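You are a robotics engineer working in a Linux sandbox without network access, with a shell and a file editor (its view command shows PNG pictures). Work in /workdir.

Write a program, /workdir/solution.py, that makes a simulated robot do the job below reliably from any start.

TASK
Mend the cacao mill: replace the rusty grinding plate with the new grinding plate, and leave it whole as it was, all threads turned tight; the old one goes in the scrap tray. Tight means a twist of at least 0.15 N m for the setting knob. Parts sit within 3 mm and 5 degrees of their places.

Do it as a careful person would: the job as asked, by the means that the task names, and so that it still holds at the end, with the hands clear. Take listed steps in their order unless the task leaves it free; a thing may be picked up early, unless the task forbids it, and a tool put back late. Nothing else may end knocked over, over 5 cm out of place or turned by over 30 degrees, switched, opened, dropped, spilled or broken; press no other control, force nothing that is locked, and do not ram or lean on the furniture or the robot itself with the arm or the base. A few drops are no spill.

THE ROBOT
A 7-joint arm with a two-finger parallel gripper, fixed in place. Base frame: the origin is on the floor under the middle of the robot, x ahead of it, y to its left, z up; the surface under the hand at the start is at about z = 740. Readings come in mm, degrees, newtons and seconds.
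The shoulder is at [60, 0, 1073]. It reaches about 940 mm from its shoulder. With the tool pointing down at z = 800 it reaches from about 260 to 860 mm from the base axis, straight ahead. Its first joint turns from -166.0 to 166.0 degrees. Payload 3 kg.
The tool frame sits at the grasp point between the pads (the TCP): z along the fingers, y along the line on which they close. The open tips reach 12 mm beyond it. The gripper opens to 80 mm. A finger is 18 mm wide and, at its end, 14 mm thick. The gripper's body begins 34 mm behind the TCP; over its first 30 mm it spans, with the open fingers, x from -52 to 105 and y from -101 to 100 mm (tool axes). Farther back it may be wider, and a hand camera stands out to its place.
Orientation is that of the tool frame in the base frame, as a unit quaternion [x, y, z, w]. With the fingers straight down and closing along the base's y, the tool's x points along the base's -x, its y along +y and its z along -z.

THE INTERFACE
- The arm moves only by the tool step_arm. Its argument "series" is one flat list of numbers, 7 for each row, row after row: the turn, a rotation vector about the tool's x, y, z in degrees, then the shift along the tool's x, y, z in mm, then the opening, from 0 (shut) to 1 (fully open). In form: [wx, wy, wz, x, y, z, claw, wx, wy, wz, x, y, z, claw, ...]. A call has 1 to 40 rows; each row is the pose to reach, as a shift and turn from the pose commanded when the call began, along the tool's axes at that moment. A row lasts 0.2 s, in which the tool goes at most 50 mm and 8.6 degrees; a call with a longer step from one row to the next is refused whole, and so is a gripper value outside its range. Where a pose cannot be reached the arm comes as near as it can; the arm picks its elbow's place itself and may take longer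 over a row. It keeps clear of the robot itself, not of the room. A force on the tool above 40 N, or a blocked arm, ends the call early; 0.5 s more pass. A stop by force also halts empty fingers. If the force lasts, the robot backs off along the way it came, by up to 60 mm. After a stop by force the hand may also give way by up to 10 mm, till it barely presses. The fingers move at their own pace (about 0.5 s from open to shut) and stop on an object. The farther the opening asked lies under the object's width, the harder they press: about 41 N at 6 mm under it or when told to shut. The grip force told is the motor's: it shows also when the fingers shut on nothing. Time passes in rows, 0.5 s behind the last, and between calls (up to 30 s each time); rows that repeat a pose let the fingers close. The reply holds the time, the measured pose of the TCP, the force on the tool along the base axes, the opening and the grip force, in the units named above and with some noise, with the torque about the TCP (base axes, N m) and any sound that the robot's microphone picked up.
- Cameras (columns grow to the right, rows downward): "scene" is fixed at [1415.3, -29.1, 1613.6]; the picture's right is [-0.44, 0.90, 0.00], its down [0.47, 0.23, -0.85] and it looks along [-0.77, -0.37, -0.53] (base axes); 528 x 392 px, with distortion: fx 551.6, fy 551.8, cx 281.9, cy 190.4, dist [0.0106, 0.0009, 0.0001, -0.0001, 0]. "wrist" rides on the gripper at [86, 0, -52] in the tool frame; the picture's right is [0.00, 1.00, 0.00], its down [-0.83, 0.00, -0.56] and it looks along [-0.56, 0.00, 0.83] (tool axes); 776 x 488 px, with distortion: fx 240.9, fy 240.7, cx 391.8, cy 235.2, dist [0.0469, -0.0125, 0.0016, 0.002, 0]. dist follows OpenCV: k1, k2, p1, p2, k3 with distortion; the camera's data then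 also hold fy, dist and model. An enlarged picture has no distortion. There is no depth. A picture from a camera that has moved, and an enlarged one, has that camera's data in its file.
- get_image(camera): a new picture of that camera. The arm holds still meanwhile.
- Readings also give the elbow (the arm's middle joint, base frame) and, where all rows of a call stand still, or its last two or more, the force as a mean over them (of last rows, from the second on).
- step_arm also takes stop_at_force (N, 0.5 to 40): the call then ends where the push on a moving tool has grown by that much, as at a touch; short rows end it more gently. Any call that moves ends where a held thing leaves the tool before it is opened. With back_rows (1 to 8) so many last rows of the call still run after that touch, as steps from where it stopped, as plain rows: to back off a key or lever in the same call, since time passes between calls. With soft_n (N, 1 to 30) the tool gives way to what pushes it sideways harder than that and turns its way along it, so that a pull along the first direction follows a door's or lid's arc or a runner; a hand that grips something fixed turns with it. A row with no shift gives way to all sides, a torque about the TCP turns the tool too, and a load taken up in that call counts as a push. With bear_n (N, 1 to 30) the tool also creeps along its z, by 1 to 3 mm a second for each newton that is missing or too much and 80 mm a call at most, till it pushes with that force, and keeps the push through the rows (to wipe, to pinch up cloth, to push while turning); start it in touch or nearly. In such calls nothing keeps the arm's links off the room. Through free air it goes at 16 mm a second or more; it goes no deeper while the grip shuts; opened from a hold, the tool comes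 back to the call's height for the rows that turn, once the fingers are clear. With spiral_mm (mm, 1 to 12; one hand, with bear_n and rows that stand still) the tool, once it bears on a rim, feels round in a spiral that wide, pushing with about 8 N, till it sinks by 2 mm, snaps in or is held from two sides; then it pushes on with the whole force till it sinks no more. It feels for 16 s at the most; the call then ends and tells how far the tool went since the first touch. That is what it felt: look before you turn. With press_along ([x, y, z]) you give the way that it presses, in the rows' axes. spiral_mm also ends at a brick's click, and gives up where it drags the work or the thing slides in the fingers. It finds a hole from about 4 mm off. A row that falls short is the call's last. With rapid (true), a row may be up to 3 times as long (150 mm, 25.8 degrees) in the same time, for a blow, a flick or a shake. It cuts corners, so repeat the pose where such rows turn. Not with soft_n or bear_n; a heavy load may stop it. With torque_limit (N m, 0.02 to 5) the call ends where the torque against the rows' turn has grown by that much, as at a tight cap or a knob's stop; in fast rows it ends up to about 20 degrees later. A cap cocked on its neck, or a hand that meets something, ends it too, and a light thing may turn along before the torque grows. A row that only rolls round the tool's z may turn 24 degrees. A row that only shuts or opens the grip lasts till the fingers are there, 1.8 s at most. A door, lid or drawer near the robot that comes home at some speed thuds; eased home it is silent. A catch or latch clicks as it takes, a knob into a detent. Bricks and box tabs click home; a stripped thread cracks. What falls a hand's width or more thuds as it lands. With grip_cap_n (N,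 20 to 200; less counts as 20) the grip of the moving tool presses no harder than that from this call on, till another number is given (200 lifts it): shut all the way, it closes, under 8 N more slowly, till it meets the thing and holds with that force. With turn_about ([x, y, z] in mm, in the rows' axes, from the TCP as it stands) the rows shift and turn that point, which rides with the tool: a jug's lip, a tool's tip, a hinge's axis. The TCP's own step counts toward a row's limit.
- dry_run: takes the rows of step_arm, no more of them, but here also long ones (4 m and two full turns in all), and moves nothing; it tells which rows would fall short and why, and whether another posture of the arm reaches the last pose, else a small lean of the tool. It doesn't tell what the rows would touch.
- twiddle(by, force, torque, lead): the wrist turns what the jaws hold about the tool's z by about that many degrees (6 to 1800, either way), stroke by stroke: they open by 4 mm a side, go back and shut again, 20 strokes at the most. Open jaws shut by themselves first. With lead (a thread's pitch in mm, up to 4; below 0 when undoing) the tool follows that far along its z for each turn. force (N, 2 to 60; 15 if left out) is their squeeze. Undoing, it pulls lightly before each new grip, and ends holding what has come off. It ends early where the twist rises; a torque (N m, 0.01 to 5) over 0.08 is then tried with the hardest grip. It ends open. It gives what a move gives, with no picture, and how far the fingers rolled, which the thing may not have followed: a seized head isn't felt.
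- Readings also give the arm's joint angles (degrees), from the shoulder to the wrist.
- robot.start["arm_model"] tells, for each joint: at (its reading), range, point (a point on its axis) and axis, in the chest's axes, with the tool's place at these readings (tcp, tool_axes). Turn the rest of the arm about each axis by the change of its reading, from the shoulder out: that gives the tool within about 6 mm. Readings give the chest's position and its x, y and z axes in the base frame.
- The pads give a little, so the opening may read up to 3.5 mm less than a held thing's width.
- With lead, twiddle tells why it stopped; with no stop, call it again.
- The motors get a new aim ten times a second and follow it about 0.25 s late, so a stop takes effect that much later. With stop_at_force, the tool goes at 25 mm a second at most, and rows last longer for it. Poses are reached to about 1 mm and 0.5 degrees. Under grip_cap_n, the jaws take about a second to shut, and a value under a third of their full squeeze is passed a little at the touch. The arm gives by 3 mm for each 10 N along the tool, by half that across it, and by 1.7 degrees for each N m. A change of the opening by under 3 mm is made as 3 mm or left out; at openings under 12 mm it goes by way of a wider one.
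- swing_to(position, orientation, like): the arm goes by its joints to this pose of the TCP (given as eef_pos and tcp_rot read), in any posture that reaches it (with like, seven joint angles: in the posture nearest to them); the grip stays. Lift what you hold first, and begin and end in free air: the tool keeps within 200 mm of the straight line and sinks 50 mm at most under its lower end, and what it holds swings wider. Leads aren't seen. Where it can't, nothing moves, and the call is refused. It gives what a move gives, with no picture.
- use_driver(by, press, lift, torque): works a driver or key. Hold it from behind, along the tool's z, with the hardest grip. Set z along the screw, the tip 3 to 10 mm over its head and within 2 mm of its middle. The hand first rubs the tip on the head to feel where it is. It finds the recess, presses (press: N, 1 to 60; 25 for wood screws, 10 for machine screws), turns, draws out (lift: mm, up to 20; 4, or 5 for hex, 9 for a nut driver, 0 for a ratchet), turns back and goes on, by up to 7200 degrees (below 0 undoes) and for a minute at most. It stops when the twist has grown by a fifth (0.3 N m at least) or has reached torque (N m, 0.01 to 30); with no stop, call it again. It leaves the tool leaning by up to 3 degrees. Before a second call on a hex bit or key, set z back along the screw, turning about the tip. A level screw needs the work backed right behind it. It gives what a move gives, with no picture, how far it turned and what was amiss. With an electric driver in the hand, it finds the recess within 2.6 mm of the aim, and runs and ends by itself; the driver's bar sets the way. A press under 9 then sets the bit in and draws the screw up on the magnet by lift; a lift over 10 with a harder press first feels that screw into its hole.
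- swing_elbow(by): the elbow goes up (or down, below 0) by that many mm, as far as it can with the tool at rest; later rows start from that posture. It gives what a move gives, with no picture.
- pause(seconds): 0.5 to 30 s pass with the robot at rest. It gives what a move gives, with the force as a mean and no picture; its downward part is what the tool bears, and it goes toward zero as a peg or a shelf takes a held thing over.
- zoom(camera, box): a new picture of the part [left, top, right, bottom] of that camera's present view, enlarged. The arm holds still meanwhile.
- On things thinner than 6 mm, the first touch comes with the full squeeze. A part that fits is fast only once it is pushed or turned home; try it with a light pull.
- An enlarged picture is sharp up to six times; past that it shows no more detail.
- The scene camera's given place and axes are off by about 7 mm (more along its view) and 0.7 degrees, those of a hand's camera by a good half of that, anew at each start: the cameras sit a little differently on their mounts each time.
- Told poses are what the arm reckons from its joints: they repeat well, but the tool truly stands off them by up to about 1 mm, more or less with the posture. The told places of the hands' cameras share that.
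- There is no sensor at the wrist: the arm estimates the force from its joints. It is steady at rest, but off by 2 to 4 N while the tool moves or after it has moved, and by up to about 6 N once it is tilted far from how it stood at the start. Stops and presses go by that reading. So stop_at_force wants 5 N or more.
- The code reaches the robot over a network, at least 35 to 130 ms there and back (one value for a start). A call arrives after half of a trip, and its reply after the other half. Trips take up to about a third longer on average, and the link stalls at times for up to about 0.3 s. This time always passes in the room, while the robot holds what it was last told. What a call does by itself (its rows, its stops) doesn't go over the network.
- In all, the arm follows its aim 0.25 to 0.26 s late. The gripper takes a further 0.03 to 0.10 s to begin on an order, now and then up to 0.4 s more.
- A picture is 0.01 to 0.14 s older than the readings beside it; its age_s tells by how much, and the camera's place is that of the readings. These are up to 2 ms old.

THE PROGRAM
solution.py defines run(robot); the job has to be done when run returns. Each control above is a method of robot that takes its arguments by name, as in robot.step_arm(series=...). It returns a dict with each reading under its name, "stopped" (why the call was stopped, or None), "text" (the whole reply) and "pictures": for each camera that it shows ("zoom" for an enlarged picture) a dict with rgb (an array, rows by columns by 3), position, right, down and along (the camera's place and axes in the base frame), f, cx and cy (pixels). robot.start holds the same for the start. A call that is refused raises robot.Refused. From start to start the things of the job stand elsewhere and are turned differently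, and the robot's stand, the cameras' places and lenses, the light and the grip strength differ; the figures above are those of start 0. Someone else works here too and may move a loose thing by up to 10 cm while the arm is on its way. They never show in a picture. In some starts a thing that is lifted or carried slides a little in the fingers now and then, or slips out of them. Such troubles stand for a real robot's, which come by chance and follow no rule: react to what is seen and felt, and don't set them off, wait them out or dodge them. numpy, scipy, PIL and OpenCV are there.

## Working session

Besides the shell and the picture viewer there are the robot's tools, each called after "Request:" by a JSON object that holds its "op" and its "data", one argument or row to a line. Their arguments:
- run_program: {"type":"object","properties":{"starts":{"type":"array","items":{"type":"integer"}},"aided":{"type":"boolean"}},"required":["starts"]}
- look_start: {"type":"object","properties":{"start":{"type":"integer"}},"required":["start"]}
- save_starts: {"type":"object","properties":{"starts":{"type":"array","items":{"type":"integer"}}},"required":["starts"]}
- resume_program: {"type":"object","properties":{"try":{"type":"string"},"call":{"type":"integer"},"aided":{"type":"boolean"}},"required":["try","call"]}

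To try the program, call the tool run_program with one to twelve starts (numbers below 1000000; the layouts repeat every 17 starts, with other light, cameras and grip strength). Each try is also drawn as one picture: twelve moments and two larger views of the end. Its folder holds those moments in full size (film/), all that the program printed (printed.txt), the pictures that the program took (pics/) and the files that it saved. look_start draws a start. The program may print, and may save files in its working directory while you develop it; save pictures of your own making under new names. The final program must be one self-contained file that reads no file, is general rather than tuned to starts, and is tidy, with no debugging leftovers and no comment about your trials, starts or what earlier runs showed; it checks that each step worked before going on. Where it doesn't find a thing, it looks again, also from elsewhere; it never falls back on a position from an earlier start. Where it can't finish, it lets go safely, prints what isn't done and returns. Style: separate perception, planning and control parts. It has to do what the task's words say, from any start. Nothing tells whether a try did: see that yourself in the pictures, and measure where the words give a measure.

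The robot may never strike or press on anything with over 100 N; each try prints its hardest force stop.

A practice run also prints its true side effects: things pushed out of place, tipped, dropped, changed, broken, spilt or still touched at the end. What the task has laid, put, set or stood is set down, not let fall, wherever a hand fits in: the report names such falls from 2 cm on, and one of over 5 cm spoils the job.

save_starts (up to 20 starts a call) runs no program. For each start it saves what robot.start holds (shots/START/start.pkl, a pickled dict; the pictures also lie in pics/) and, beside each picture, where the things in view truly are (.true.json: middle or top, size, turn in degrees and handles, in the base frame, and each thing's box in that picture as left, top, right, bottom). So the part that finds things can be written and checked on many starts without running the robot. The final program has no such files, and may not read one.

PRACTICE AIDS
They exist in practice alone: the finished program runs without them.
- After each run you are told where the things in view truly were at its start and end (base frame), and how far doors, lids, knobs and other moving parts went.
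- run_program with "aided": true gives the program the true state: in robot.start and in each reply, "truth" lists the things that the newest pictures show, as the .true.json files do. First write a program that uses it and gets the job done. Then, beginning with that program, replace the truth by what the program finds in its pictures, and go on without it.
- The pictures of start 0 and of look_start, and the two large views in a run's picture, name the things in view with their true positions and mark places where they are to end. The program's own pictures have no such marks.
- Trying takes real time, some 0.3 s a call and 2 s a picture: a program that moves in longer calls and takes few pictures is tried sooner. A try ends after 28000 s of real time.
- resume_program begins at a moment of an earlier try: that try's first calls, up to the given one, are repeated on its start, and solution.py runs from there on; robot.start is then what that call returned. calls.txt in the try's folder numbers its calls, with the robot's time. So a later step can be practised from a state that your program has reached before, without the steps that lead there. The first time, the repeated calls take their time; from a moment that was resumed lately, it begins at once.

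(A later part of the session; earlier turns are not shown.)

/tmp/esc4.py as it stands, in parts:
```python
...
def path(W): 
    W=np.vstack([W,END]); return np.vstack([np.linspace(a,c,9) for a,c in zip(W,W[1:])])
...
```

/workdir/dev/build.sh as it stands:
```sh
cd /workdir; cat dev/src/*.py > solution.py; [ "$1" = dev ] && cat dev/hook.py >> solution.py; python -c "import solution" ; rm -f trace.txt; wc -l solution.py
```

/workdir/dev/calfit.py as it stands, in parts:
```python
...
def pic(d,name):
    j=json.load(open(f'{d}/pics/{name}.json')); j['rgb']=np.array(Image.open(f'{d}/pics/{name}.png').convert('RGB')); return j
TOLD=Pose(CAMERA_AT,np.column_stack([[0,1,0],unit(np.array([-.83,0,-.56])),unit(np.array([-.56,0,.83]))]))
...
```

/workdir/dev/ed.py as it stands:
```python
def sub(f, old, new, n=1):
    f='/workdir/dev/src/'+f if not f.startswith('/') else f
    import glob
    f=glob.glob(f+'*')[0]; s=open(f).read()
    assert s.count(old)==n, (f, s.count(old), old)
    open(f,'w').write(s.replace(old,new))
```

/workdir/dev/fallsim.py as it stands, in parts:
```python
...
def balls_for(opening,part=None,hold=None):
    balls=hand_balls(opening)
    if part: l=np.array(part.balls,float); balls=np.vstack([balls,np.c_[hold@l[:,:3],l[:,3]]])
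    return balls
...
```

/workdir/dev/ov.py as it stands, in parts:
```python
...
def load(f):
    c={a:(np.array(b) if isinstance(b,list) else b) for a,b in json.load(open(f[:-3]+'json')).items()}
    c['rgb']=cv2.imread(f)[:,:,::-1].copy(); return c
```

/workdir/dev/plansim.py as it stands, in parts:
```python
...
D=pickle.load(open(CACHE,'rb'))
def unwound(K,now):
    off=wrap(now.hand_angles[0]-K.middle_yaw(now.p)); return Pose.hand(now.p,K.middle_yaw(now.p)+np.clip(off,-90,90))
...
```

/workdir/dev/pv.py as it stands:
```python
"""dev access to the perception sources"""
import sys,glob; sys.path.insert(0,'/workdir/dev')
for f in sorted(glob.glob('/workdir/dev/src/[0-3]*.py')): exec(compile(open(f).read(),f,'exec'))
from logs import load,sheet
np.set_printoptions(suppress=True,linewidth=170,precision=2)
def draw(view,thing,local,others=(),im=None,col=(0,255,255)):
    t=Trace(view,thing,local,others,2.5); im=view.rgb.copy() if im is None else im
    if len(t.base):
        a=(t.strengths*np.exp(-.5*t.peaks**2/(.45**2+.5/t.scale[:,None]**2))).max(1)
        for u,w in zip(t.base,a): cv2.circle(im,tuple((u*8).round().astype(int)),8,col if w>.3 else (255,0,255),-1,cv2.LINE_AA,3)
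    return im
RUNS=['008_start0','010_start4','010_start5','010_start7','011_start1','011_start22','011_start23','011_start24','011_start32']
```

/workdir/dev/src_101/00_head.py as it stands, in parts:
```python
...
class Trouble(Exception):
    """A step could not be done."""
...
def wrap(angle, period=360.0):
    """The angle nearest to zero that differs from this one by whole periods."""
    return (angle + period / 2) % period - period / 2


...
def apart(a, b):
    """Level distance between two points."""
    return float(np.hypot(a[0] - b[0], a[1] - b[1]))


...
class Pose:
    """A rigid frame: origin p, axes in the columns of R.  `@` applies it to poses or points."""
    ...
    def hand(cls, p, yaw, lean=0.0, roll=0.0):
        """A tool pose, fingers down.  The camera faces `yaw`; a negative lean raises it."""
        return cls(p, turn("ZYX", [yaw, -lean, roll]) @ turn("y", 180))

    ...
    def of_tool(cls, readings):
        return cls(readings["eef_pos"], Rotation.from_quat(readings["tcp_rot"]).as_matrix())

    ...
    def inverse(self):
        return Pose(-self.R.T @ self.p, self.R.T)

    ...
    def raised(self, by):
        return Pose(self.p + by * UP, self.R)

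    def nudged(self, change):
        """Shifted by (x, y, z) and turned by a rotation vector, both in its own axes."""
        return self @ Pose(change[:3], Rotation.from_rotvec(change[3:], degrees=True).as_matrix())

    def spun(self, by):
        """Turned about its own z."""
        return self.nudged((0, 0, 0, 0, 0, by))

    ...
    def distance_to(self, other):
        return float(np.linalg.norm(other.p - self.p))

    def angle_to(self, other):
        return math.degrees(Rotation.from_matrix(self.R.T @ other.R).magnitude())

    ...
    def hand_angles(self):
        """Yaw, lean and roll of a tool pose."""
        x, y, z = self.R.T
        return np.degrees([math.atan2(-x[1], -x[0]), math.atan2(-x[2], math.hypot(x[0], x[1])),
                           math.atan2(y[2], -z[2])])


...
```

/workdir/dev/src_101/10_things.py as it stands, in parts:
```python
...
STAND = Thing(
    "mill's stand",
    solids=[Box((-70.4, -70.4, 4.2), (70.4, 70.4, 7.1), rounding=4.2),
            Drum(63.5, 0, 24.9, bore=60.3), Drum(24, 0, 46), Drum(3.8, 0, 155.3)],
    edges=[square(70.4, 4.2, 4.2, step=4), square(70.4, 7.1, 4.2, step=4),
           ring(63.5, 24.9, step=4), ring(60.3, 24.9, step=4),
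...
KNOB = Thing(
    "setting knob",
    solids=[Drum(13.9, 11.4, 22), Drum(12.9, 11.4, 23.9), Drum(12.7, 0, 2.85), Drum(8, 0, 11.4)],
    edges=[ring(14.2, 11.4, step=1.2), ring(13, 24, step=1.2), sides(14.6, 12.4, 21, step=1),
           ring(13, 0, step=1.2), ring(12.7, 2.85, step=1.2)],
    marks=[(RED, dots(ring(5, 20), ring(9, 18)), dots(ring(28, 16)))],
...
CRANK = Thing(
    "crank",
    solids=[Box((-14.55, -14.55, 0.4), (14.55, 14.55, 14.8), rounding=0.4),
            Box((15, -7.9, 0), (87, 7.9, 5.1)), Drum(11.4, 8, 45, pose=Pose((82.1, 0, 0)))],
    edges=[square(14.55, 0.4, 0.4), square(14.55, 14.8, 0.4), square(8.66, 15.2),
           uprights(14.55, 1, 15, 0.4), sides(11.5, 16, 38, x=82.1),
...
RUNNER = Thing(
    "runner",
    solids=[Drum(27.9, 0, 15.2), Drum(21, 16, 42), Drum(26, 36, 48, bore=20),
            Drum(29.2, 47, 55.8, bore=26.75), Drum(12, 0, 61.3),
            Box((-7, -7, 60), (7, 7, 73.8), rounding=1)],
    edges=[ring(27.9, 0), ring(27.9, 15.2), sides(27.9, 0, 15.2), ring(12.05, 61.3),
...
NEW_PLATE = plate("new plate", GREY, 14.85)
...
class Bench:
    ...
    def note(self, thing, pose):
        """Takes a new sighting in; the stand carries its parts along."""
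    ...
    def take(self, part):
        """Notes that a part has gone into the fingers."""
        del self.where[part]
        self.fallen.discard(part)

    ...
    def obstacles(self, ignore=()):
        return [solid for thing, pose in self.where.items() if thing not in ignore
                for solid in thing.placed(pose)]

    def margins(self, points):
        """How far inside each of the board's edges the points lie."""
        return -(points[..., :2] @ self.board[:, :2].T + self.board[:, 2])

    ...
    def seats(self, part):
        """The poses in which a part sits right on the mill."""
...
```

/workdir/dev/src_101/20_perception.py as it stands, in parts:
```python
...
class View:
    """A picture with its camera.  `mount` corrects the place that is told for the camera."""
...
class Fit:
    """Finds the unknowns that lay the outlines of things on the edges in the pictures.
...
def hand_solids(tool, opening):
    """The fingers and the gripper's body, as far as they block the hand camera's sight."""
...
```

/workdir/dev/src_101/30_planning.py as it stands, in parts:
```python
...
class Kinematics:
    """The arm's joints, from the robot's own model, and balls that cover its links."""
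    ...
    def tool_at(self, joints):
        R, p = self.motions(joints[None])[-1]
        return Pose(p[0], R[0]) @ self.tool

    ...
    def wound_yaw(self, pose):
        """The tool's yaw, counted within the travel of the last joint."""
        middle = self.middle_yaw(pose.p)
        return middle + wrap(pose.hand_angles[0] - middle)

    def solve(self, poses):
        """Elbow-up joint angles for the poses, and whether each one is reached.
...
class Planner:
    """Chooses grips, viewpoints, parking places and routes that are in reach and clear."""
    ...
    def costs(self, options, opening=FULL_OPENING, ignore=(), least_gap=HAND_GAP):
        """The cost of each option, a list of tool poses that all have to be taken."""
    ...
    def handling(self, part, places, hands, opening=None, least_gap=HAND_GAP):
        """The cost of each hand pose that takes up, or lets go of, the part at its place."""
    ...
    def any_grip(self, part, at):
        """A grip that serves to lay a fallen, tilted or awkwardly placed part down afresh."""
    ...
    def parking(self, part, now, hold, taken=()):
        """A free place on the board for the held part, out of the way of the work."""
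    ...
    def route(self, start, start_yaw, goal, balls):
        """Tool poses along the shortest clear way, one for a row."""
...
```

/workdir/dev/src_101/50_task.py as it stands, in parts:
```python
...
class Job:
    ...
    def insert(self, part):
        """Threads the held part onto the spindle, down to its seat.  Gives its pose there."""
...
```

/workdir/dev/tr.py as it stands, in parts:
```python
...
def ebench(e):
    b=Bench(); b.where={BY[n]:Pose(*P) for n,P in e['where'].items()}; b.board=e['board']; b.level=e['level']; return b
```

```bash
cd /workdir; sh dev/build.sh dev
```

```text
2442 solution.py
```

Request:
{"op": "run_program", "data": {
  "starts": [702,719]
}}

```text
start 702: the program ran to its end; ended at 579 s after 265 calls; force stops 0; side effects: none; picture: runs/103_start702/film.png
truly, at the start (base frame, mm): grinding plate middle [650.0, 492.0, 758.0], turned 13.0 degrees; mill runner middle [517.0, 655.0, 851.0], turned -90.0 degrees; copper hopper middle [517.0, 655.0, 850.0], turned -90.0 degrees; mill crank middle [517.0, 615.0, 898.0], turned -90.0 degrees; setting knob middle [517.0, 655.0, 905.0], turned -90.0 degrees; rusty grinding plate middle [517.0, 655.0, 806.0], turned -90.0 degrees; scrap top [477.0, 375.0, 756.0], turned -90.0 degrees
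truly, at the end (base frame, mm): grinding plate middle [677.0, 419.0, 748.0], turned -52.0 degrees; mill runner middle [377.0, 536.0, 789.0], turned -90.0 degrees; copper hopper middle [377.0, 536.0, 788.0], turned -90.0 degrees; mill crank middle [357.0, 657.0, 775.0], turned -90.0 degrees; setting knob middle [455.0, 495.0, 764.0], turned 77.0 degrees; rusty grinding plate middle [477.0, 392.0, 764.0], turned -160.0 degrees; scrap top [477.0, 375.0, 756.0], turned -90.0 degrees; scrap tray middle [477.0, 375.0, 762.0], turned -90.0 degrees; leaflet middle [838.0, 619.0, 873.0], turned -83.0 degrees; cacao mill stand middle [517.0, 655.0, 830.0], turned -90.0 degrees; cacao mill work board middle [477.0, 655.0, 746.0], turned -90.0 degrees; yellow t-shirt middle [710.0, 99.0, 768.0], its own corners (two of the hem, then the upper outer ends) [[647.0, 117.0, 742.0], [676.0, 30.0, 742.0], [706.0, 3.0, 741.0], [666.0, 181.0, 741.0]], the middle of its top edge [810.0, 78.0, 742.0], 20% lying open; folded teal t-shirt middle [463.0, 82.0, 771.0], turned -89.0 degrees; folded white t-shirt middle [461.0, 85.0, 750.0], turned -91.0 degrees
Done: find the mill, the tray and the new plate
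Setback: the arm did not get through (it fell short)
Setback: the arm did not get through (it fell short)
Done: unscrew the setting knob
Done: take off the crank
Done: take off the runner and hopper
Done: put the rusty plate in the scrap tray
Setback: something keeps the fingers from the new plate
Setback: something keeps the fingers from the new plate
Setback: something keeps the fingers from the new plate
Setback: something keeps the fingers from the new plate
Setback: something keeps the fingers from the new plate
Setback: something keeps the fingers from the new plate
Setback: something keeps the fingers from the new plate
Setback: something keeps the fingers from the new plate
Stopped: too many setbacks
Not done: fit the new plate; fit the runner and hopper; fit the crank; screw the setting knob tight; see that the rusty plate is still in the tray

start 719: the program ran to its end; ended at 960 s after 436 calls; force stops 0; side effects: none; picture: runs/103_start719/film.png
truly, at the start (base frame, mm): grinding plate middle [650.0, 492.0, 758.0], turned 13.0 degrees; mill runner middle [517.0, 655.0, 851.0], turned -90.0 degrees; copper hopper middle [517.0, 655.0, 850.0], turned -90.0 degrees; mill crank middle [517.0, 615.0, 898.0], turned -90.0 degrees; setting knob middle [517.0, 655.0, 905.0], turned -90.0 degrees; rusty grinding plate middle [517.0, 655.0, 806.0], turned -90.0 degrees; scrap top [477.0, 375.0, 756.0], turned -90.0 degrees
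truly, at the end (base frame, mm): grinding plate middle [517.0, 655.0, 806.0], turned 90.0 degrees; mill runner middle [518.0, 655.0, 851.0], turned -90.0 degrees; copper hopper middle [518.0, 655.0, 850.0], turned -90.0 degrees; mill crank middle [517.0, 616.0, 899.0], turned -92.0 degrees; setting knob middle [517.0, 655.0, 904.0], turned 153.0 degrees; rusty grinding plate middle [479.0, 390.0, 764.0], turned -160.0 degrees; scrap top [477.0, 375.0, 756.0], turned -90.0 degrees; cacao mill stand middle [517.0, 655.0, 830.0], turned -90.0 degrees; cacao mill work board middle [477.0, 655.0, 746.0], turned -90.0 degrees; scrap tray middle [477.0, 375.0, 762.0], turned -90.0 degrees
Done: find the mill, the tray and the new plate
Setback: the arm did not get through (it fell short)
Done: unscrew the setting knob
Done: take off the crank
Done: take off the runner and hopper
Done: put the rusty plate in the scrap tray
Done: fit the new plate
Done: fit the runner and hopper
Done: fit the crank
Done: screw the setting knob tight
Done: see that the rusty plate is still in the tray
```

```bash
cd /workdir; sh dev/build.sh; for d in runs/103_*; do echo $d; grep -n -A22 "FETCH crank" $d/trace.txt | cut -c1-170 | grep -v twiddle | head -75; done
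```

```text
2328 solution.py
runs/103_start702
53: 355.6 FETCH crank
54- 360.7   at [515.  655.1 938.2] [90. -0. -0.] q [ 60.  61. -12.  43.  10.  77. -38.] gap 123
55- 360.7   measure crank [515.7 654.5 879.3] yaw -90 tilt 2 sup 0.80 #31
56- 368.7   feel True [-0.1 -0.3  0.2] [-0.8  0.1 -1.2]
57- 370.6   measure crank [515.7 654.9 879.2] yaw -90 tilt 4 sup 0.77 #32
58- 377.5   shut 29.7 [-0.6 -1.6 -2.3]
59- 379.7   held crank [516.1 654.6 924.7] yaw -89 tilt 4 ('slid', array([ 0.7,  0. , -0.4]), 0.0) sup 0.78 #33
60- 379.7 PARK 
61- 384.8   at [356.5 696.4 822.1] [91. -4. -0.] q [ 75.  59. -12.  63.  10.  62. -27.] gap 116
62- 384.8   held crank [356.5 696.  808.4] yaw -89 tilt 0 ('slid', array([-0.3,  0. ,  0.2]), 0.0) sup 0.78 #35
63- 390.2   feel False [ 0.1  0.  18. ] [ 0.7 -0.5 -1.1]
64- 393.6   measure crank [356.8 698.  752.1] yaw -90 tilt 1 sup 0.69 #36
65- 393.6 FETCH runner
66- 400.9   at [516.3 654.6 997. ] [90. 10. -0.] q [ 60.  48. -10.  59.  14.  65. -41.] gap 182
67- 400.9   measure runner [516.1 656.3 814.9] yaw -91 tilt 0 sup 0.77 #37
68- 406.8   feel True [-0.2 -0.7  0.1] [ 0.1 -0.1 -2.1]
69- 411.7   measure runner [516.  655.6 815.5] yaw -90 tilt 0 sup 0.72 #38
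70- 414.7   shut 15.8 [ 1.2 -0.3 -3.4]
71- 418.7   held runner [516.2 654.8 919.9] yaw -90 tilt 0 ('slid', array([0.4, 0. , 0.2]), 0.0) sup 0.77 #39
72- 418.7 PARK 
73- 423.2   at [376.6 535.9 874.6] [90. 10. -0.] q [ 70.  26. -11. 118.  19.  30. -45.] gap 173
74- 423.2   held runner [376.7 535.3 797.5] yaw -90 tilt 0 ('slid', array([ 0.1,  0. , -0.1]), 0.0) sup 0.78 #41
75- 428.5   feel False [ 0.3 -0.3 16.4] [ 0.3 -0.2 -3.4]
runs/103_start719
50: 374.0 FETCH crank
51- 379.2   at [518.5 655.4 935.5] [90. -0.  0.] q [ 52.  65.   9.  37.  -8.  80. -33.] gap 121
52- 379.2   measure crank [517.2 656.1 878.5] yaw -90 tilt 3 sup 0.83 #32
53- 386.6   feel True [ 0.6  0.4 -0.2] [ 1.9  1.4 -0.5]
54- 391.7   measure crank [517.1 656.3 878.3] yaw -90 tilt 4 sup 0.83 #33
55- 398.6   shut 29.7 [0.1 2.2 0.3]
56- 401.0   held crank [517.6 657.4 924.3] yaw -90 tilt 4 ('slid', array([-0.7,  0. , -0.7]), 0.0) sup 0.80 #34
57- 401.0 PARK 
58- 406.0   at [357.4 695.9 821.6] [90. -4. -0.] q [ 61.  59.  10.  63. -12.  62. -18.] gap 115
59- 406.0   held crank [357.3 696.8 808. ] yaw -90 tilt 0 ('slid', array([-0.2,  0. ,  0.1]), 0.0) sup 0.79 #36
60- 411.6   feel False [ 0.1 -0.4 16.9] [ 1.7  0.2 -0.6]
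61- 414.8   measure crank [359.1 695.1 752.1] yaw -90 tilt 0 sup 0.72 #37
62- 414.8 FETCH runner
63- 421.8   at [516.9 655.8 998.5] [90. 10. -0.] q [ 46.  49.  14.  58.  -6.  65. -34.] gap 183
64- 421.8   measure runner [518.1 655.8 815.2] yaw -92 tilt 0 sup 0.81 #38
65- 427.8   feel True [-0.4  0.6 -0.2] [1.6 1.8 0.4]
66- 432.9   measure runner [518.  655.8 815.1] yaw -90 tilt 0 sup 0.78 #39
67- 440.1   shut 15.9 [ 0.   0.7 -0.4]
68- 444.1   held runner [517.8 657.5 920.9] yaw -90 tilt 0 ('slid', array([-1.6,  0. ,  0.1]), 0.0) sup 0.76 #40
69- 444.1 PARK 
70- 449.1   at [377.7 534.6 873.7] [90. 10.  0.] q [ 41.  26.  18. 118.  -4.  28. -30.] gap 173
71- 449.1   held runner [377.6 536.4 796.8] yaw -90 tilt 0 ('slid', array([ 0.,  0., -0.]), 0.0) sup 0.82 #42
72- 455.9   feel False [ 0.2 -0.6 16.5] [ 2.3  0.2 -1.4]
--
129: 640.3 FETCH crank
130- 647.4   at [358.9 694.3 821.2] [90. -0. -0.] q [ 56.  57.  17.  70. -17.  56. -15.] gap 112
131- 647.4   measure crank [359.  695.5 751.8] yaw -90 tilt 0 sup 0.73 #72
132- 654.7   feel True [ 0.  -0.2  0.5] [ 1.8  0.9 -1.1]
133- 659.8   measure crank [358.7 696.5 752.1] yaw -90 tilt 1 sup 0.66 #73
134- 663.8   shut 29.7 [ 1.6  0.2 -1.8]
135- 666.2   held crank [359.1 695.3 808.8] yaw -90 tilt 1 ('slid', array([ 1. ,  0. , -0.7]), 0.0) sup 0.78 #74
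136- 666.2 INSERT crank
137- 670.6   at [517.7 656.7 936.3] [91. -0.  0.] q [ 49.  65.  16.  36. -15.  80. -33.] gap 121
138- 670.6   measure mill's stand NONE sup 0.00 #75
139- 670.6   measure hopper NONE sup 0.00 #76
140- 670.6 FIND mill's stand
141- 670.6   measure mill's stand NONE sup 0.00 #78
142- 670.6   measure mill's stand NONE sup 0.15 #79
143- 670.6   measure mill's stand NONE sup 0.07 #80
144- 680.1   at [346.4 660.4 944.8] [-120.  -20.   -0.] q [  32.   37.   40.  100.  -42.   35. -147.] gap 210
145- 680.1   measure mill's stand [518.1 655.4 752.6] yaw 0 tilt 0 sup 0.65 #82
146- 680.1   held crank [349.  664.9 932.5] yaw 60 tilt 19 ('slid', array([-0.3,  0. ,  0. ]), 0.0) sup 0.65 #83
147- 688.0   at [518.1 656.8 935.4] [91. -1.  0.] q [ 50.  66.  15.  34. -14.  81. -33.] gap 121
148- 688.0   held crank [518.1 655.4 922.2] yaw -89 tilt 0 ('slid', array([ 0.6,  0. , -0.1]), 0.0) sup 0.76 #84
149- 693.8   feel False [ 0.2  0.2 17.5] [ 1.1 -0.2 -0.7]
150- 701.0   spiral [517.8 657.9 890.3] stopped in row 10: it sank and bears again, or is held from two sides; the commanded pose is now the measured one
151- 704.3   measure crank [518.7 655.  878.4] yaw -90 tilt 3 sup 0.84 #85
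```

```bash
cd /workdir; cut -c1-210 runs/103_start702/trace.txt | grep -v -E "twiddle|measure setting knob" | sed -n '1,45p;62,125p'
```

```text
   0.0 mill [536. 644. 752.] 10 crank -95 leaflet (array([758.5, 596.5, 741.4]), 96) [0.4 2.1]
  12.7   at [ 495.5  620.6 1109.6] [30.  0.  0.] q [52. 46.  7. 43. -5. 90. 27.] gap 287
  12.7 mill [522. 654. 752.] 10 crank -90 leaflet (array([756.9, 600.7, 740.1]), 96) [-1.4  6.9]
  12.7   measure mill's stand [522.8 655.2 752. ] yaw 2 tilt 0 sup 0.38 #1
  24.1   at [617.8 489.2 875.4] [-60. -40.  -0.] q [28. 49.  7. 79. 42. 58. 69.] gap 162
  30.8   at [530.1 659.8 979.9] [30. 15. -0.] q [ 53.  48.   4.  64. -12.  56.  31.] gap 153
  34.5   at [520.3 663.2 979.1] [105.  15.  -0.] q [ 38.  53.  26.  58. -10.  62. -48.] gap 149
  38.9   at [457.7 637.7 969.5] [-165.   -0.   -0.] q [  36.   49.   35.   68.  -27.   71. -125.] gap 154
  38.9 calibrated [ 1.6 -4.8  4.5] [ 0.2  0.1 -0. ] [516.7 655.8 752.5] yaw -0 tilt 0 752.5466346639691 0.6454689178491978
  49.1   at [ 476.5  631.9 1109.1] [30.  0.  0.] q [52. 46. 11. 44. -8. 90. 29.] gap 286
  49.1 mill [516.7 655.8 752.5] 0 crank -85 leaflet (array([745.4, 607.2, 741.6]), 97) [-1.   6.3]
  49.1 FIND crank
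  49.1   measure crank [516.2 655.6 879.1] yaw -90 tilt 1 sup 0.68 #12
  49.1 FIND scrap tray
  49.1   measure scrap tray NONE sup 0.14 #14
  49.1   measure scrap tray [476.8 375.9 751.9] yaw -0 tilt 0 sup 0.57 #15
  49.1 FIND new plate
  49.1   measure new plate [647.  493.  751.3] yaw 13 tilt 21 sup 0.73 #17
  49.1 FETCH setting knob
  76.4   at [516.9 655.8 959.3] [30.  0.  0.] q [52. 63. 10. 36. -9. 81. 27.] gap 136
  80.4   feel True [-0.7  0.   0.5] [ 0.1  0.4 -0.2]
 332.4   shut 26.4 [-1.4 -1.4 -3.2]
 336.7   held setting knob [517.1 655.4 952.8] yaw 161 tilt 0 ('slid', array([ 0. ,  0. , -0.3]), 0.0) sup 0.70 #27
 336.7 PARK 
 338.7 TROUBLE ('the arm did not get through (it fell short)',)
 338.7 BACK_OFF 
 339.7 FETCH setting knob
 339.7 PARK 
 341.6 TROUBLE ('the arm did not get through (it fell short)',)
 341.6 BACK_OFF 
 342.6 FETCH setting knob
 342.6 PARK 
 347.2   at [456.4 495.7 817.9] [-170.    0.   -0.] q [  52.   35.   -1.  108.    2.   37. -140.] gap 41
 347.2   held setting knob [456.5 495.8 797.1] yaw 160 tilt 0 ('slid', array([ 0.1,  0. , -0.1]), 0.0) sup 0.72 #29
 352.4   feel False [-0.4  0.4 17.3] [-0.1 -0.6 -0.1]
 355.6 FETCH crank
 360.7   at [515.  655.1 938.2] [90. -0. -0.] q [ 60.  61. -12.  43.  10.  77. -38.] gap 123
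 360.7   measure crank [515.7 654.5 879.3] yaw -90 tilt 2 sup 0.80 #31
 368.7   feel True [-0.1 -0.3  0.2] [-0.8  0.1 -1.2]
 370.6   measure crank [515.7 654.9 879.2] yaw -90 tilt 4 sup 0.77 #32
 377.5   shut 29.7 [-0.6 -1.6 -2.3]
 379.7   held crank [516.1 654.6 924.7] yaw -89 tilt 4 ('slid', array([ 0.7,  0. , -0.4]), 0.0) sup 0.78 #33
 379.7 PARK 
 384.8   at [356.5 696.4 822.1] [91. -4. -0.] q [ 75.  59. -12.  63.  10.  62. -27.] gap 116
 384.8   held crank [356.5 696.  808.4] yaw -89 tilt 0 ('slid', array([-0.3,  0. ,  0.2]), 0.0) sup 0.78 #35
 438.1   measure rusty plate [515.5 655.8 800. ] yaw -0 tilt 0 sup 0.87 #43
 444.4   feel True [-0.6 -0.2  0.6] [0.3 2.3 0.3]
 449.3   measure rusty plate [515.9 655.5 799.6] yaw 0 tilt 0 sup 0.86 #44
 452.2   shut 55.1 [-0.   2.1 -0.5]
 456.6   held rusty plate [517.7 654.5 920.7] yaw -0 tilt 0 ('slid', array([1. , 0. , 0.7]), 0.1) sup 0.85 #45
 462.1   at [476.9 393.2 817.4] [ 95. -42.  -0.] q [ 74.  46. -26.  96. -10.  73. -39.] gap 80
 462.1   measure scrap tray [476.5 376.2 752.6] yaw -0 tilt 0 sup 0.62 #46
 462.1   held rusty plate [477.1 392.1 800.4] yaw -70 tilt 0 ('slid', array([-0.1,  0. ,  0. ]), 0.1) sup 0.82 #47
 467.4   feel False [ 0.2  0.1 16.8] [-1.  -0.9 -2.5]
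 470.6   measure rusty plate [476.2 393.3 757.4] yaw -70 tilt 0 sup 0.85 #48
 470.6 FETCH new plate
 477.4   at [652.8 493.2 810.4] [-3. -1. -0.] q [ 55.  65. -28.  59.  29.  63.  31.] gap 132
 477.4   measure new plate NONE sup 0.06 #49
 479.4 FIND new plate
 479.4   measure new plate [675.3 419.8 741.7] yaw 38 tilt 0 sup 0.77 #51
 488.8   at [675.4 420.  803.3] [129. -42.   0.] q [ 61.  64. -29.  70. -19.  57. -71.] gap 88
 488.8   measure new plate [675.8 420.2 742.2] yaw 38 tilt 0 sup 0.87 #52
 494.1   feel False [-0.7  0.6  8. ] [-0.8 -0.9  1.2]
 494.1 TROUBLE ('something keeps the fingers from the new plate',)
 494.1 BACK_OFF 
 497.9 FETCH new plate
 499.6   at [675.7 419.2 804.7] [128. -42.  -0.] q [ 61.  64. -28.  69. -20.  58. -70.] gap 88
 499.6   measure new plate [675.7 420.2 742.1] yaw 38 tilt 0 sup 0.86 #53
 505.3   feel False [0.  0.4 7.8] [-0.8  0.1  0.7]
 505.3 TROUBLE ('something keeps the fingers from the new plate',)
 505.3 BACK_OFF 
 509.1 FETCH new plate
 510.8   at [675.2 419.8 804.2] [128. -42.  -1.] q [ 60.  63. -26.  70. -22.  57. -69.] gap 89
 510.8   measure new plate [675.6 420.3 742.2] yaw 38 tilt 0 sup 0.86 #54
 516.6   feel False [-0.2 -0.2  7.8] [ 0.1 -1.7  1.7]
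 516.6 TROUBLE ('something keeps the fingers from the new plate',)
 516.6 BACK_OFF 
 520.4 FETCH new plate
 522.1   at [675.9 420.1 804.2] [128. -42.  -0.] q [ 59.  63. -25.  69. -23.  58. -69.] gap 87
 522.1   measure new plate [675.5 420.  742.1] yaw 38 tilt 0 sup 0.87 #55
 527.9   feel False [ 0.1 -0.1  8.3] [-0.9 -1.5 -0.8]
 527.9 TROUBLE ('something keeps the fingers from the new plate',)
 527.9 BACK_OFF 
 531.7 FETCH new plate
 533.4   at [675.6 420.4 803.4] [128. -42.  -0.] q [ 58.  63. -24.  69. -24.  59. -69.] gap 87
 533.4   measure new plate [675.7 420.2 742.3] yaw 38 tilt 0 sup 0.87 #56
 539.1   feel False [ 0.2 -0.1  7.6] [ 0.1 -0.7  0.6]
 539.1 TROUBLE ('something keeps the fingers from the new plate',)
 539.1 BACK_OFF 
 542.9 FETCH new plate
 544.6   at [675.7 419.9 804.4] [128. -42.  -0.] q [ 58.  63. -23.  69. -25.  59. -68.] gap 87
 544.6   measure new plate [675.6 420.2 742.3] yaw 38 tilt 0 sup 0.87 #57
 550.4   feel False [-0.1  0.2  7.9] [-0.4  0.8  0.5]
 550.4 TROUBLE ('something keeps the fingers from the new plate',)
 550.4 BACK_OFF 
 554.1 FETCH new plate
 555.7   at [675.5 420.2 804.1] [128. -42.  -0.] q [ 57.  62. -22.  69. -26.  59. -68.] gap 89
 555.7   measure new plate [675.7 420.2 742.3] yaw 38 tilt 0 sup 0.87 #58
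 561.5   feel False [-0.1  0.1  7.9] [-1.1 -1.4  0.9]
 561.5 TROUBLE ('something keeps the fingers from the new plate',)
 561.5 BACK_OFF 
 565.2 FETCH new plate
 567.0   at [676.1 420.  804.7] [128. -42.   0.] q [ 57.  62. -21.  69. -27.  60. -67.] gap 86
 567.0   measure new plate [675.6 420.  742.2] yaw 38 tilt 0 sup 0.87 #59
 572.8   feel False [-0.2 -0.3  7.9] [ 0.1 -0.7 -0.9]
 572.8 TROUBLE ('something keeps the fingers from the new plate',)
 572.8 BACK_OFF 
 576.6 TROUBLE ('too many setbacks',)
 576.6 BACK_OFF 
```

View /workdir/runs/103_start702/film.png

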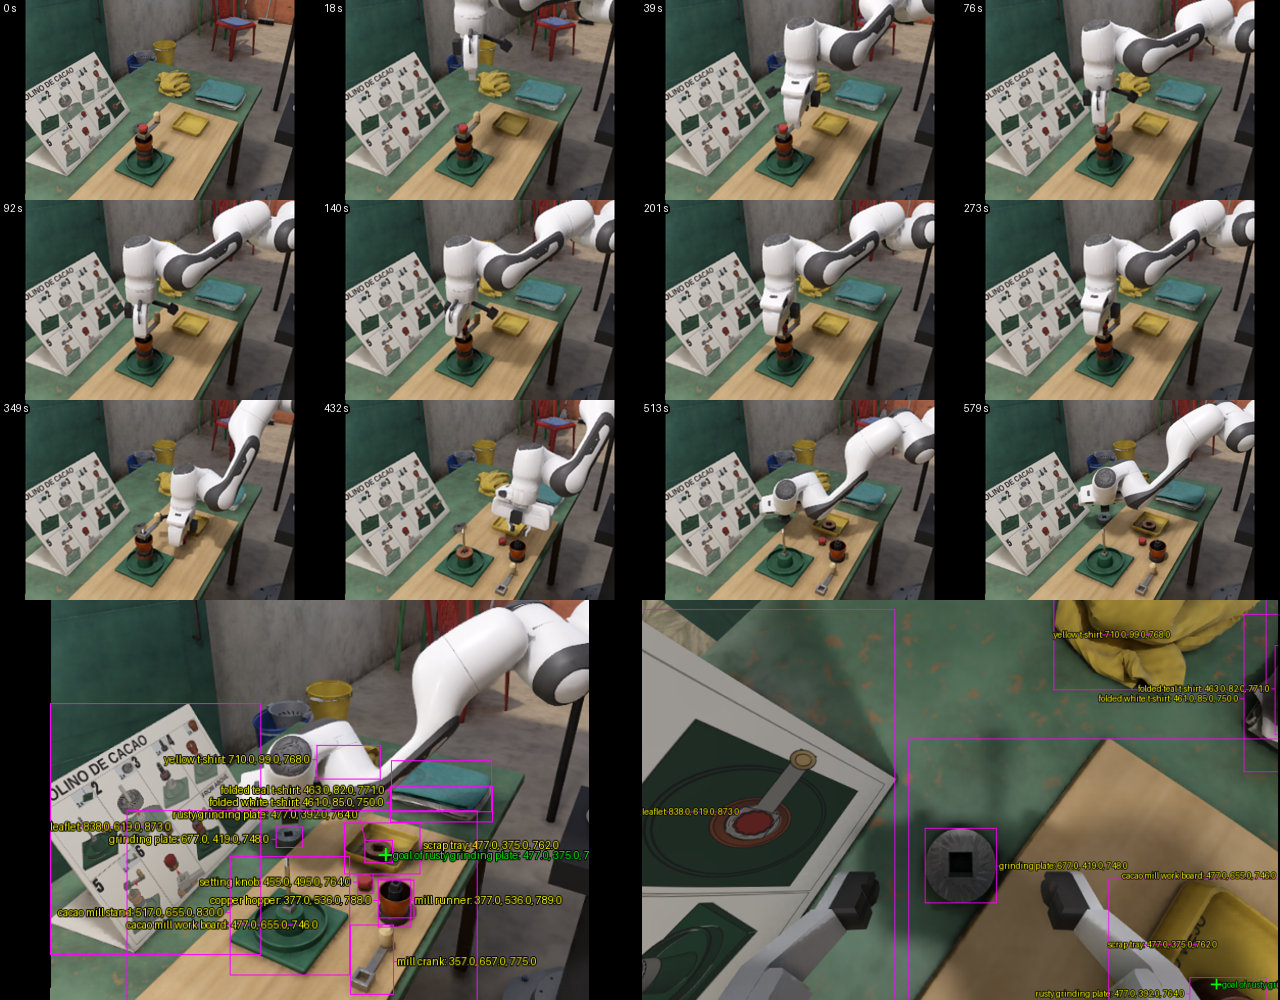

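```bash
cd /workdir; python - <<'E'
import pickle,numpy as np,sys
sys.path.insert(0,'dev')
from calfit import *
np.set_printoptions(suppress=True,precision=1,linewidth=200)
st,R=pickle.load(open('runs/103_start702/rec.pkl','rb'))
print(st['arm_model']['range'], st['chest position'])
for n,k,r in R:
    if n=='step_arm' and 332<r['t']<348:
        rows=np.array(k['series']).reshape(-1,7); T=Pose.of_tool(r)
        print(r['t'],len(rows),rows[-1].round(1),'->',T.p,T.hand_angles.round(),r['joint angles'],r['stopped'])
        if 338<r['t']<339 or 341<r['t']<342: print(r['text'][:700]); print(rows[:,:6].round())
E
```

```text
[[-164.0, 164.0], [-99.0, 99.0], [-164.0, 164.0], [6.0, 174.0], [-164.0, 164.0], [-33.0, 179.0], [-209.0, 119.0]] [0.1, 0.1, 1073.1]
332.4 4 [0. 0. 0. 0. 0. 0. 0.] -> [517.6 655.9 928.9] [-105.    0.    0.] [43.9, 66.2, 29.4, 38.9, -27.3, 79.3, -193.0] None
334.8 8 [  0.    0.    0.   -0.1   0.1 -45.    0. ] -> [517.4 654.9 973.5] [-105.   -0.    0.] [46.9, 67.5, 28.7, 28.7, -26.4, 87.0, -195.0] None
336.7 6 [-0.   0.  65.1  0.   0.   0.   0. ] -> [516.9 655.4 973.7] [-169.   -0.    0.] [54.0, 65.8, 3.9, 28.5, -3.8, 85.8, -134.7] None
338.7 20 [  0.1   0.   -0.3 -88.2 146.2 155.6   0. ] -> [516.7 655.4 977.9] [-170.   -0.    0.] [54.4, 65.5, 2.8, 28.5, -2.7, 86.0, -134.4] None
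t: 338.7
eef_pos: [516.7, 655.4, 977.9]
tcp_rot: [0.996, 0.088, 0.002, 0.001]
ft_force: [-0.2, -0.6, -2.9]
wrist_torque: [0.16, -0.04, 0.19]
opening: 26.4
finger_force: 39.5
joint angles: [54.4, 65.5, 2.8, 28.5, -2.7, 86.0, -134.4]
elbow: [244.0, 263.9, 1129.1]
out of reach, approached as far as the arm can: row 2 (row 2: the arm is stretched; short by 12.0 mm and 0.0 degrees)
joints allow a turn about the tool's z of: [260.0, -70.0]
chest position: [0.1, 0.1, 1073.1]
chest axes: [[1.0, 0.0, 0.0], [0.0, 1.0, 0.0], [0.0, 0.0, 1.0]]
[[  0.  -0.   0.   0.   0.  -4.]
 [  0.  -0.   0.   0.   0. -16.]
 [  0.  -0.   0.   0.   0. -20.]
 [  0.   0.  -0.  -3.   5. -18.]
 [  0.   0.  -0. -13.  21. -12.]
 [  0.   0.  -0. -25.  42.  -4.]
 [  0.   0.  -0. -38.  63.   4.]
 [  0.   0.  -0. -50.  84.  12.]
 [  0.   0.  -0. -63. 105.  20.]
 [  0.   0.  -0. -76. 126.  28.]
 [  0.   0.  -0. -85. 141.  34.]
 [  0.   0.  -0. -88. 146.  36.]
 [  0.   0.  -0. -88. 146.  42.]
 [  0.   0.  -0. -88. 146.  60.]
 [  0.   0.  -0. -88. 146.  84.]
 [  0.   0.  -0. -88. 146. 108.]
 [  0.   0.  -0. -88. 146. 132.]
 [  0.   0.  -0. -88. 146. 150.]
 [  0.   0.  -0. -88. 146. 156.]
 [  0.   0.  -0. -88. 146. 156.]]
339.7 2 [0. 0. 0. 0. 0. 0. 0.] -> [516.8 655.3 977.7] [-170.   -0.    0.] [54.4, 65.5, 2.8, 28.5, -2.7, 86.0, -134.4] None
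341.6 20 [  0.1  -0.2  -0.  -87.8 146.2 159.4   0. ] -> [515.4 652.9 993.6] [-170.   -0.    0.] [54.4, 64.8, 2.8, 27.4, -2.7, 87.8, -134.4] None
t: 341.6
eef_pos: [515.4, 652.9, 993.6]
tcp_rot: [0.996, 0.088, 0.002, 0.001]
ft_force: [0.2, -0.3, -3.7]
wrist_torque: [0.05, 0.13, 0.16]
opening: 26.4
finger_force: 39.3
joint angles: [54.4, 64.8, 2.8, 27.4, -2.7, 87.8, -134.4]
elbow: [243.9, 263.2, 1132.8]
out of reach, approached as far as the arm can: row 3 (row 3: the arm is stretched; short by 5.0 mm and 0.0 degrees)
joints allow a turn about the tool's z of: [260.0, -70.0]
chest position: [0.1, 0.1, 1073.1]
chest axes: [[1.0, 0.0, 0.0], [0.0, 1.0, 0.0], [0.0, 0.0, 1.0]]
[[ -0.  -0.   0.   0.   0.  -4.]
 [ -0.  -0.   0.   0.   0. -16.]
 [ -0.  -0.   0.   0.   0. -20.]
 [  0.  -0.  -0.  -3.   5. -18.]
 [  0.  -0.  -0. -12.  21. -12.]
 [  0.  -0.  -0. -25.  42.  -3.]
 [  0.  -0.  -0. -37.  63.   5.]
 [  0.  -0.  -0. -50.  84.  14.]
 [  0.  -0.  -0. -62. 105.  22.]
 [  0.  -0.  -0. -75. 126.  31.]
 [  0.  -0.  -0. -84. 141.  37.]
 [  0.  -0.  -0. -87. 147.  39.]
 [  0.  -0.  -0. -87. 147.  45.]
 [  0.  -0.  -0. -87. 146.  63.]
 [  0.  -0.  -0. -88. 146.  87.]
 [  0.  -0.  -0. -88. 146. 111.]
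 [  0.  -0.  -0. -88. 146. 135.]
 [  0.  -0.  -0. -88. 146. 153.]
 [  0.  -0.  -0. -88. 146. 159.]
 [  0.  -0.  -0. -88. 146. 159.]]
342.6 2 [0. 0. 0. 0. 0. 0. 0.] -> [515.3 652.9 993.4] [-170.   -0.    0.] [54.4, 64.8, 2.8, 27.4, -2.7, 87.8, -134.4] None
347.2 17 [  0.1  -0.1  -0.  -86.  144.  175.2   0. ] -> [456.4 495.7 817.9] [-170.    0.   -0.] [52.5, 35.4, -1.2, 107.7, 1.6, 36.9, -139.8] None
```

```bash
cd /workdir; python - <<'E'
import pickle,numpy as np,sys
sys.path.insert(0,'dev')
from calfit import *
np.set_printoptions(suppress=True,precision=1,linewidth=200)
st,R=pickle.load(open('runs/103_start702/rec.pkl','rb')); L=pickle.load(open('runs/103_start702/log.pkl','rb')); e=L[-1]
K=Kinematics(st); b=ebench(e); b.crank_turn=-90+1.6; pl=Planner(K,b)
for p in (NEW_PLATE,RUNNER): b.note(p,b.seats(p)[0])
del b.where[CRANK]
seat=b.seats(CRANK)[0]; print(seat.p,seat.yaw)
for gy in (180,0):
  for pitch in (-6,-4,-2,-1,0,1,2,4,6):
    h=Pose.hand(seat@(0,0,14),seat.yaw+gy,pitch); j,r=K.solve([h,h.raised(45)])
    print(gy,pitch,pl.handling(CRANK,[seat],[h]),r,j[:,3],j[:,6])
mount=Pose(*e['mount'])
for d,names in (('runs/101_start702',('328','366','369','399','412')),):
  for n in names:
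    p=pic(d,n+'_zoom'); cam=View(p).camera; T=cam@TOLD.inverse(); v=View(p,mount,hand_solids(T,29.7),e['cast'])
    hold=Pose.hand((0,0,14),180).inverse(); back=(TOLD@mount).inverse()
    slid=lambda x: Pose().nudged((*x[:3],0,x[3],0))@hold.spun(x[4])
    fs=[Fit([(v,CRANK,b.obstacles(),lambda x: back@slid(x))],(6,1.5,6,pt,0),reach=12) for pt in (0,14)]
    print(n,[(round(f.support,2),f.unknowns) for f in fs])
E
```

```text
[516.7 655.8 877.5] -88.40372523043187
180 -6 [inf] [False False] [13.7  7.2] [-35.6 -35.9]
180 -4 [inf] [False False] [22.1 15.4] [-35.7 -36. ]
180 -2 [inf] [ True  True] [35.2 26.8] [-36.  -36.1]
180 -1 [2.9] [ True  True] [40.2 35. ] [-36.2 -36.2]
180 0 [2.] [ True  True] [43.8 40.1] [-36.5 -36.5]
180 1 [1.6] [ True  True] [46.8 43.8] [-36.8 -36.7]
180 2 [1.3] [ True  True] [49.3 46.8] [-37.1 -37. ]
180 4 [0.9] [ True  True] [53.6 51.6] [-37.9 -37.7]
180 6 [0.7] [ True  True] [57.3 55.7] [-38.7 -38.5]
0 -6 [inf] [False False] [57.2 55.6] [-209. -209.]
0 -4 [inf] [False False] [53.5 51.6] [-209. -209.]
0 -2 [inf] [False False] [49.2 46.7] [-209. -209.]
0 -1 [inf] [False False] [46.6 43.7] [-209. -209.]
0 0 [inf] [False False] [43.7 40. ] [-209. -209.]
0 1 [inf] [False False] [40.1 34.7] [-209. -209.]
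0 2 [inf] [False False] [35.  26.9] [-209. -209.]
0 4 [inf] [False False] [22.1 15.3] [-209. -209.]
0 6 [inf] [False False] [24.6 10.9] [-209. -209.]
328 [(0.8, array([ 3.8, -0.1, -0.4, -0. ,  0. ])), (0.8, array([ 3.8, -0.1, -0.4, -0.1,  0. ]))]
366 [(0.62, array([ 1.4,  0. , -1.2, -0. ,  0. ])), (0.5, array([ 2.8,  0.1,  0.1, -7.6,  0. ]))]
369 [(0.65, array([ 2.2, -0.1, -1.4, -0. ,  0. ])), (0.79, array([ 2. , -0.1, -0.9, -2.9,  0. ]))]
399 [(0.72, array([0.8, 0. , 0.7, 0. , 0. ])), (0.73, array([ 0.8,  0. ,  0.6,  0.3, -0. ]))]
412 [(0.82, array([ 1.1,  0. ,  0.2, -0. , -0. ])), (0.82, array([ 1.1,  0. ,  0.2, -0.2, -0. ]))]
```

```bash
cd /workdir; python - <<'E'
import sys; sys.path.insert(0,'/workdir/dev')
from ed import sub
sub('30','''        return self.costs(options, opening or part.opening, ignore, least_gap)
''','''        opening = opening or part.opening

        # Beside the board, a finger tip may come down on its edge.
        corners = finger_tips(opening)
        tips = np.array([hand @ corners for hand in hands])
        caught = (tips[..., 2] < bench.level - 4) & (bench.margins(tips).min(axis=-1) > -4)
        return self.costs(options, opening, ignore, least_gap) + 60 * caught.any(axis=1)
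''')
sub('30','''def body_bottom(hand):''','''def finger_tips(opening):
    """The corners of the fingers' ends."""
    return np.array([(x, side * (opening / 2 + out), 12)
                     for x in (-9, 9) for side in (-1, 1) for out in (0, 14)])


def body_bottom(hand):''')
sub('30','''                tips = grip @ [(-9, 0, 12), (9, 0, 12)]
                grip = grip.raised(max(0, floor + 1.5 - tips[:, 2].min()))
''','''                grip = grip.raised(max(0, floor + 1.5 - (grip @ finger_tips(0))[:, 2].min()))
''')
sub('30','''        self.dead_ends = []     # the goals to which no route was found
''','''        self.dead_ends = []     # the tool poses that there was no getting to
''')
sub('50','''                raise Trouble(f"something keeps the fingers from the {part.name}")
            if short > 3''','''                self.planner.dead_ends.append(grip)
                raise Trouble(f"something keeps the fingers from the {part.name}")
            if short > 3''')
sub('30','''        least_bend = min(50, self.kinematics.solve([start, goal])[0][:, 3].min() - 3)
''','''        bend = self.kinematics.solve([start, goal])[0][:, 3].min()      # of the elbow
        least_bend = np.clip(bend - 3, min(bend - 0.3, self.STRETCHED), 50)
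''')
sub('30','''    AWKWARD = 12.0 ''','''    STRETCHED = 29.0        # the elbow's bend at which the arm gets no farther
    AWKWARD = 12.0 ''')
sub('30','''            costs[1] += 1       # rather with its arm on the camera's side
''','''            costs[len(part.leans):] += 1    # rather with its arm on the camera's side
''')
sub('10','''    handles=((82.1, 0, 30),),
''','''    leans=(0, 5, -5), handles=((82.1, 0, 30),),
''')
E
cat > /tmp/t702.py <<'E'
import pickle,numpy as np,sys
sys.path.insert(0,'/workdir/dev')
from plansim import *
from fallsim import balls_for
np.set_printoptions(suppress=True,precision=1,linewidth=200)
st,R=pickle.load(open('runs/103_start702/rec.pkl','rb')); L=pickle.load(open('runs/103_start702/log.pkl','rb'))
K=Kinematics(st)
e=L[52]; b=ebench(e); b.crank_turn=-88.4; pl=Planner(K,b); now=Pose(e['p'],e['R']); print('board',b.board)
g=pl.grip(NEW_PLATE,now,b.seats(NEW_PLATE)); print('grip',g and g.hand_angles); g=g or pl.any_grip(NEW_PLATE,b.where[NEW_PLATE]); print(g.hand_angles,(g@finger_tips(79))[:,0].min())
e=L[27]; b=ebench(e); pl=Planner(K,b); now=Pose(e['p'],e['R']); hold=Pose(*e['held'][1:])
pk=pl.parking(KNOB,now,hold); goal=(pk@hold.inverse()).raised(45); print(K.solve([now,goal])[0][:,3])
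print(np.array([p.p for p in pl.route(now,K.wound_yaw(now),goal,balls_for(28,KNOB,hold))])[:8])
for lay in sorted(D):
    d,st,e=D[lay]; K=Kinematics(st); b=ebench(e); pl=Planner(K,b); S=b.where[STAND]; b.crank_turn=wrap(b.where[CRANK].yaw-S.yaw); now=unwound(K,Pose(e['p'],e['R'])); hold=Pose(*e['held'][1:])
    pk=pl.parking(KNOB,now,hold); b.note(KNOB,pk); now=pk@hold.inverse()
    at=b.where[CRANK]; g=pl.grip(CRANK,now); hold=g.inverse()@at; b.take(CRANK); pk=pl.parking(CRANK,g.raised(45),hold); b.note(CRANK,pk)
    g2=pl.grip(CRANK,now,b.seats(CRANK)); print(lay,round(apart(S.p,K.shoulder)),'off',round(wrap(g.hand_angles[0]-at.yaw)),round(g.hand_angles[1]),'on',round(wrap(g2.hand_angles[0]-pk.yaw)),round(g2.hand_angles[1]))
E
OMP_NUM_THREADS=1 python /tmp/t702.py
```

```text
board [[   -1.      0.    306.7]
 [    0.      1.  -1065.8]
 [   -0.     -1.    261.6]
 [    1.     -0.   -637.1]]
grip [143.5 -42.   -0. ]
[143.5 -42.   -0. ] 644.4684353841594
[ 27.9 107.8]
[[516.9 655.4 977.7]
 [516.9 655.4 989.7]
 [516.9 655.4 993.7]
 [514.7 649.7 991.7]
 [508.3 632.6 985.8]
 [499.7 609.8 978. ]
 [491.1 587.  970.1]
 [482.4 564.2 962.3]]
0 717 off -180 0 on -180 0
1 728 off 0 0 on 0 0
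2 692 off 0 0 on 0 0
3 745 off -180 0 on -180 0
4 745 off -180 0 on -180 0
5 798 off -180 5 on -180 5
6 759 off 0 0 on 0 0
7 731 off -180 0 on -180 0
8 658 off -180 0 on -180 0
9 745 off -180 0 on -180 0
10 725 off -180 0 on -180 0
11 796 off -180 5 on -180 5
12 725 off -180 0 on -180 0
13 718 off -180 0 on -180 0
14 705 off -180 0 on -180 0
15 797 off -180 5 on -180 5
16 775 off -180 0 on -180 0
```

```bash
cd /workdir; cat > /tmp/t702b.py <<'E'
import pickle,numpy as np,sys
sys.path.insert(0,'/workdir/dev')
from plansim import *
np.set_printoptions(suppress=True,precision=2,linewidth=200)
st,R=pickle.load(open('runs/103_start702/rec.pkl','rb')); L=pickle.load(open('runs/103_start702/log.pkl','rb'))
K=Kinematics(st); e=L[27]; now=Pose(e['p'],e['R'])
P=[now.raised(z) for z in (-45,-30,-15,-5,0,5,10,15,20,30,45)]
j,r=K.solve(P); print(j[:,3],r); print([round(K.tool_at(q).distance_to(p),1) for q,p in zip(j,P)],[round(K.tool_at(q).angle_to(p),2) for q,p in zip(j,P)])
E
OMP_NUM_THREADS=1 python /tmp/t702b.py; grep -l "fell short" runs/0[6-9]*/printed.txt runs/1*/printed.txt | tr '\n' ' '
```

```text
[40.85 38.75 35.58 32.01 27.85 26.77 26.77 27.7  30.17 21.15 23.3 ] [ True  True  True  True  True  True  True  True  True False False]
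[0.0, 0.0, 0.0, 0.0, 0.0, 0.5, 1.0, 1.6, 2.8, 5.1, 7.9] [0.0, 0.0, 0.0, 0.0, 0.0, 0.07, 0.14, 0.21, 0.21, 0.21, 0.15]
runs/073_start1763/printed.txt runs/073_start1793/printed.txt runs/073_start1933/printed.txt runs/073_start624/printed.txt runs/074_start1793/printed.txt runs/074_start624/printed.txt runs/075_start1793/printed.txt runs/075_start1848/printed.txt runs/075_start1933/printed.txt runs/075_start624/printed.txt runs/087_start651/printed.txt runs/103_start702/printed.txt runs/103_start719/printed.txt 
```

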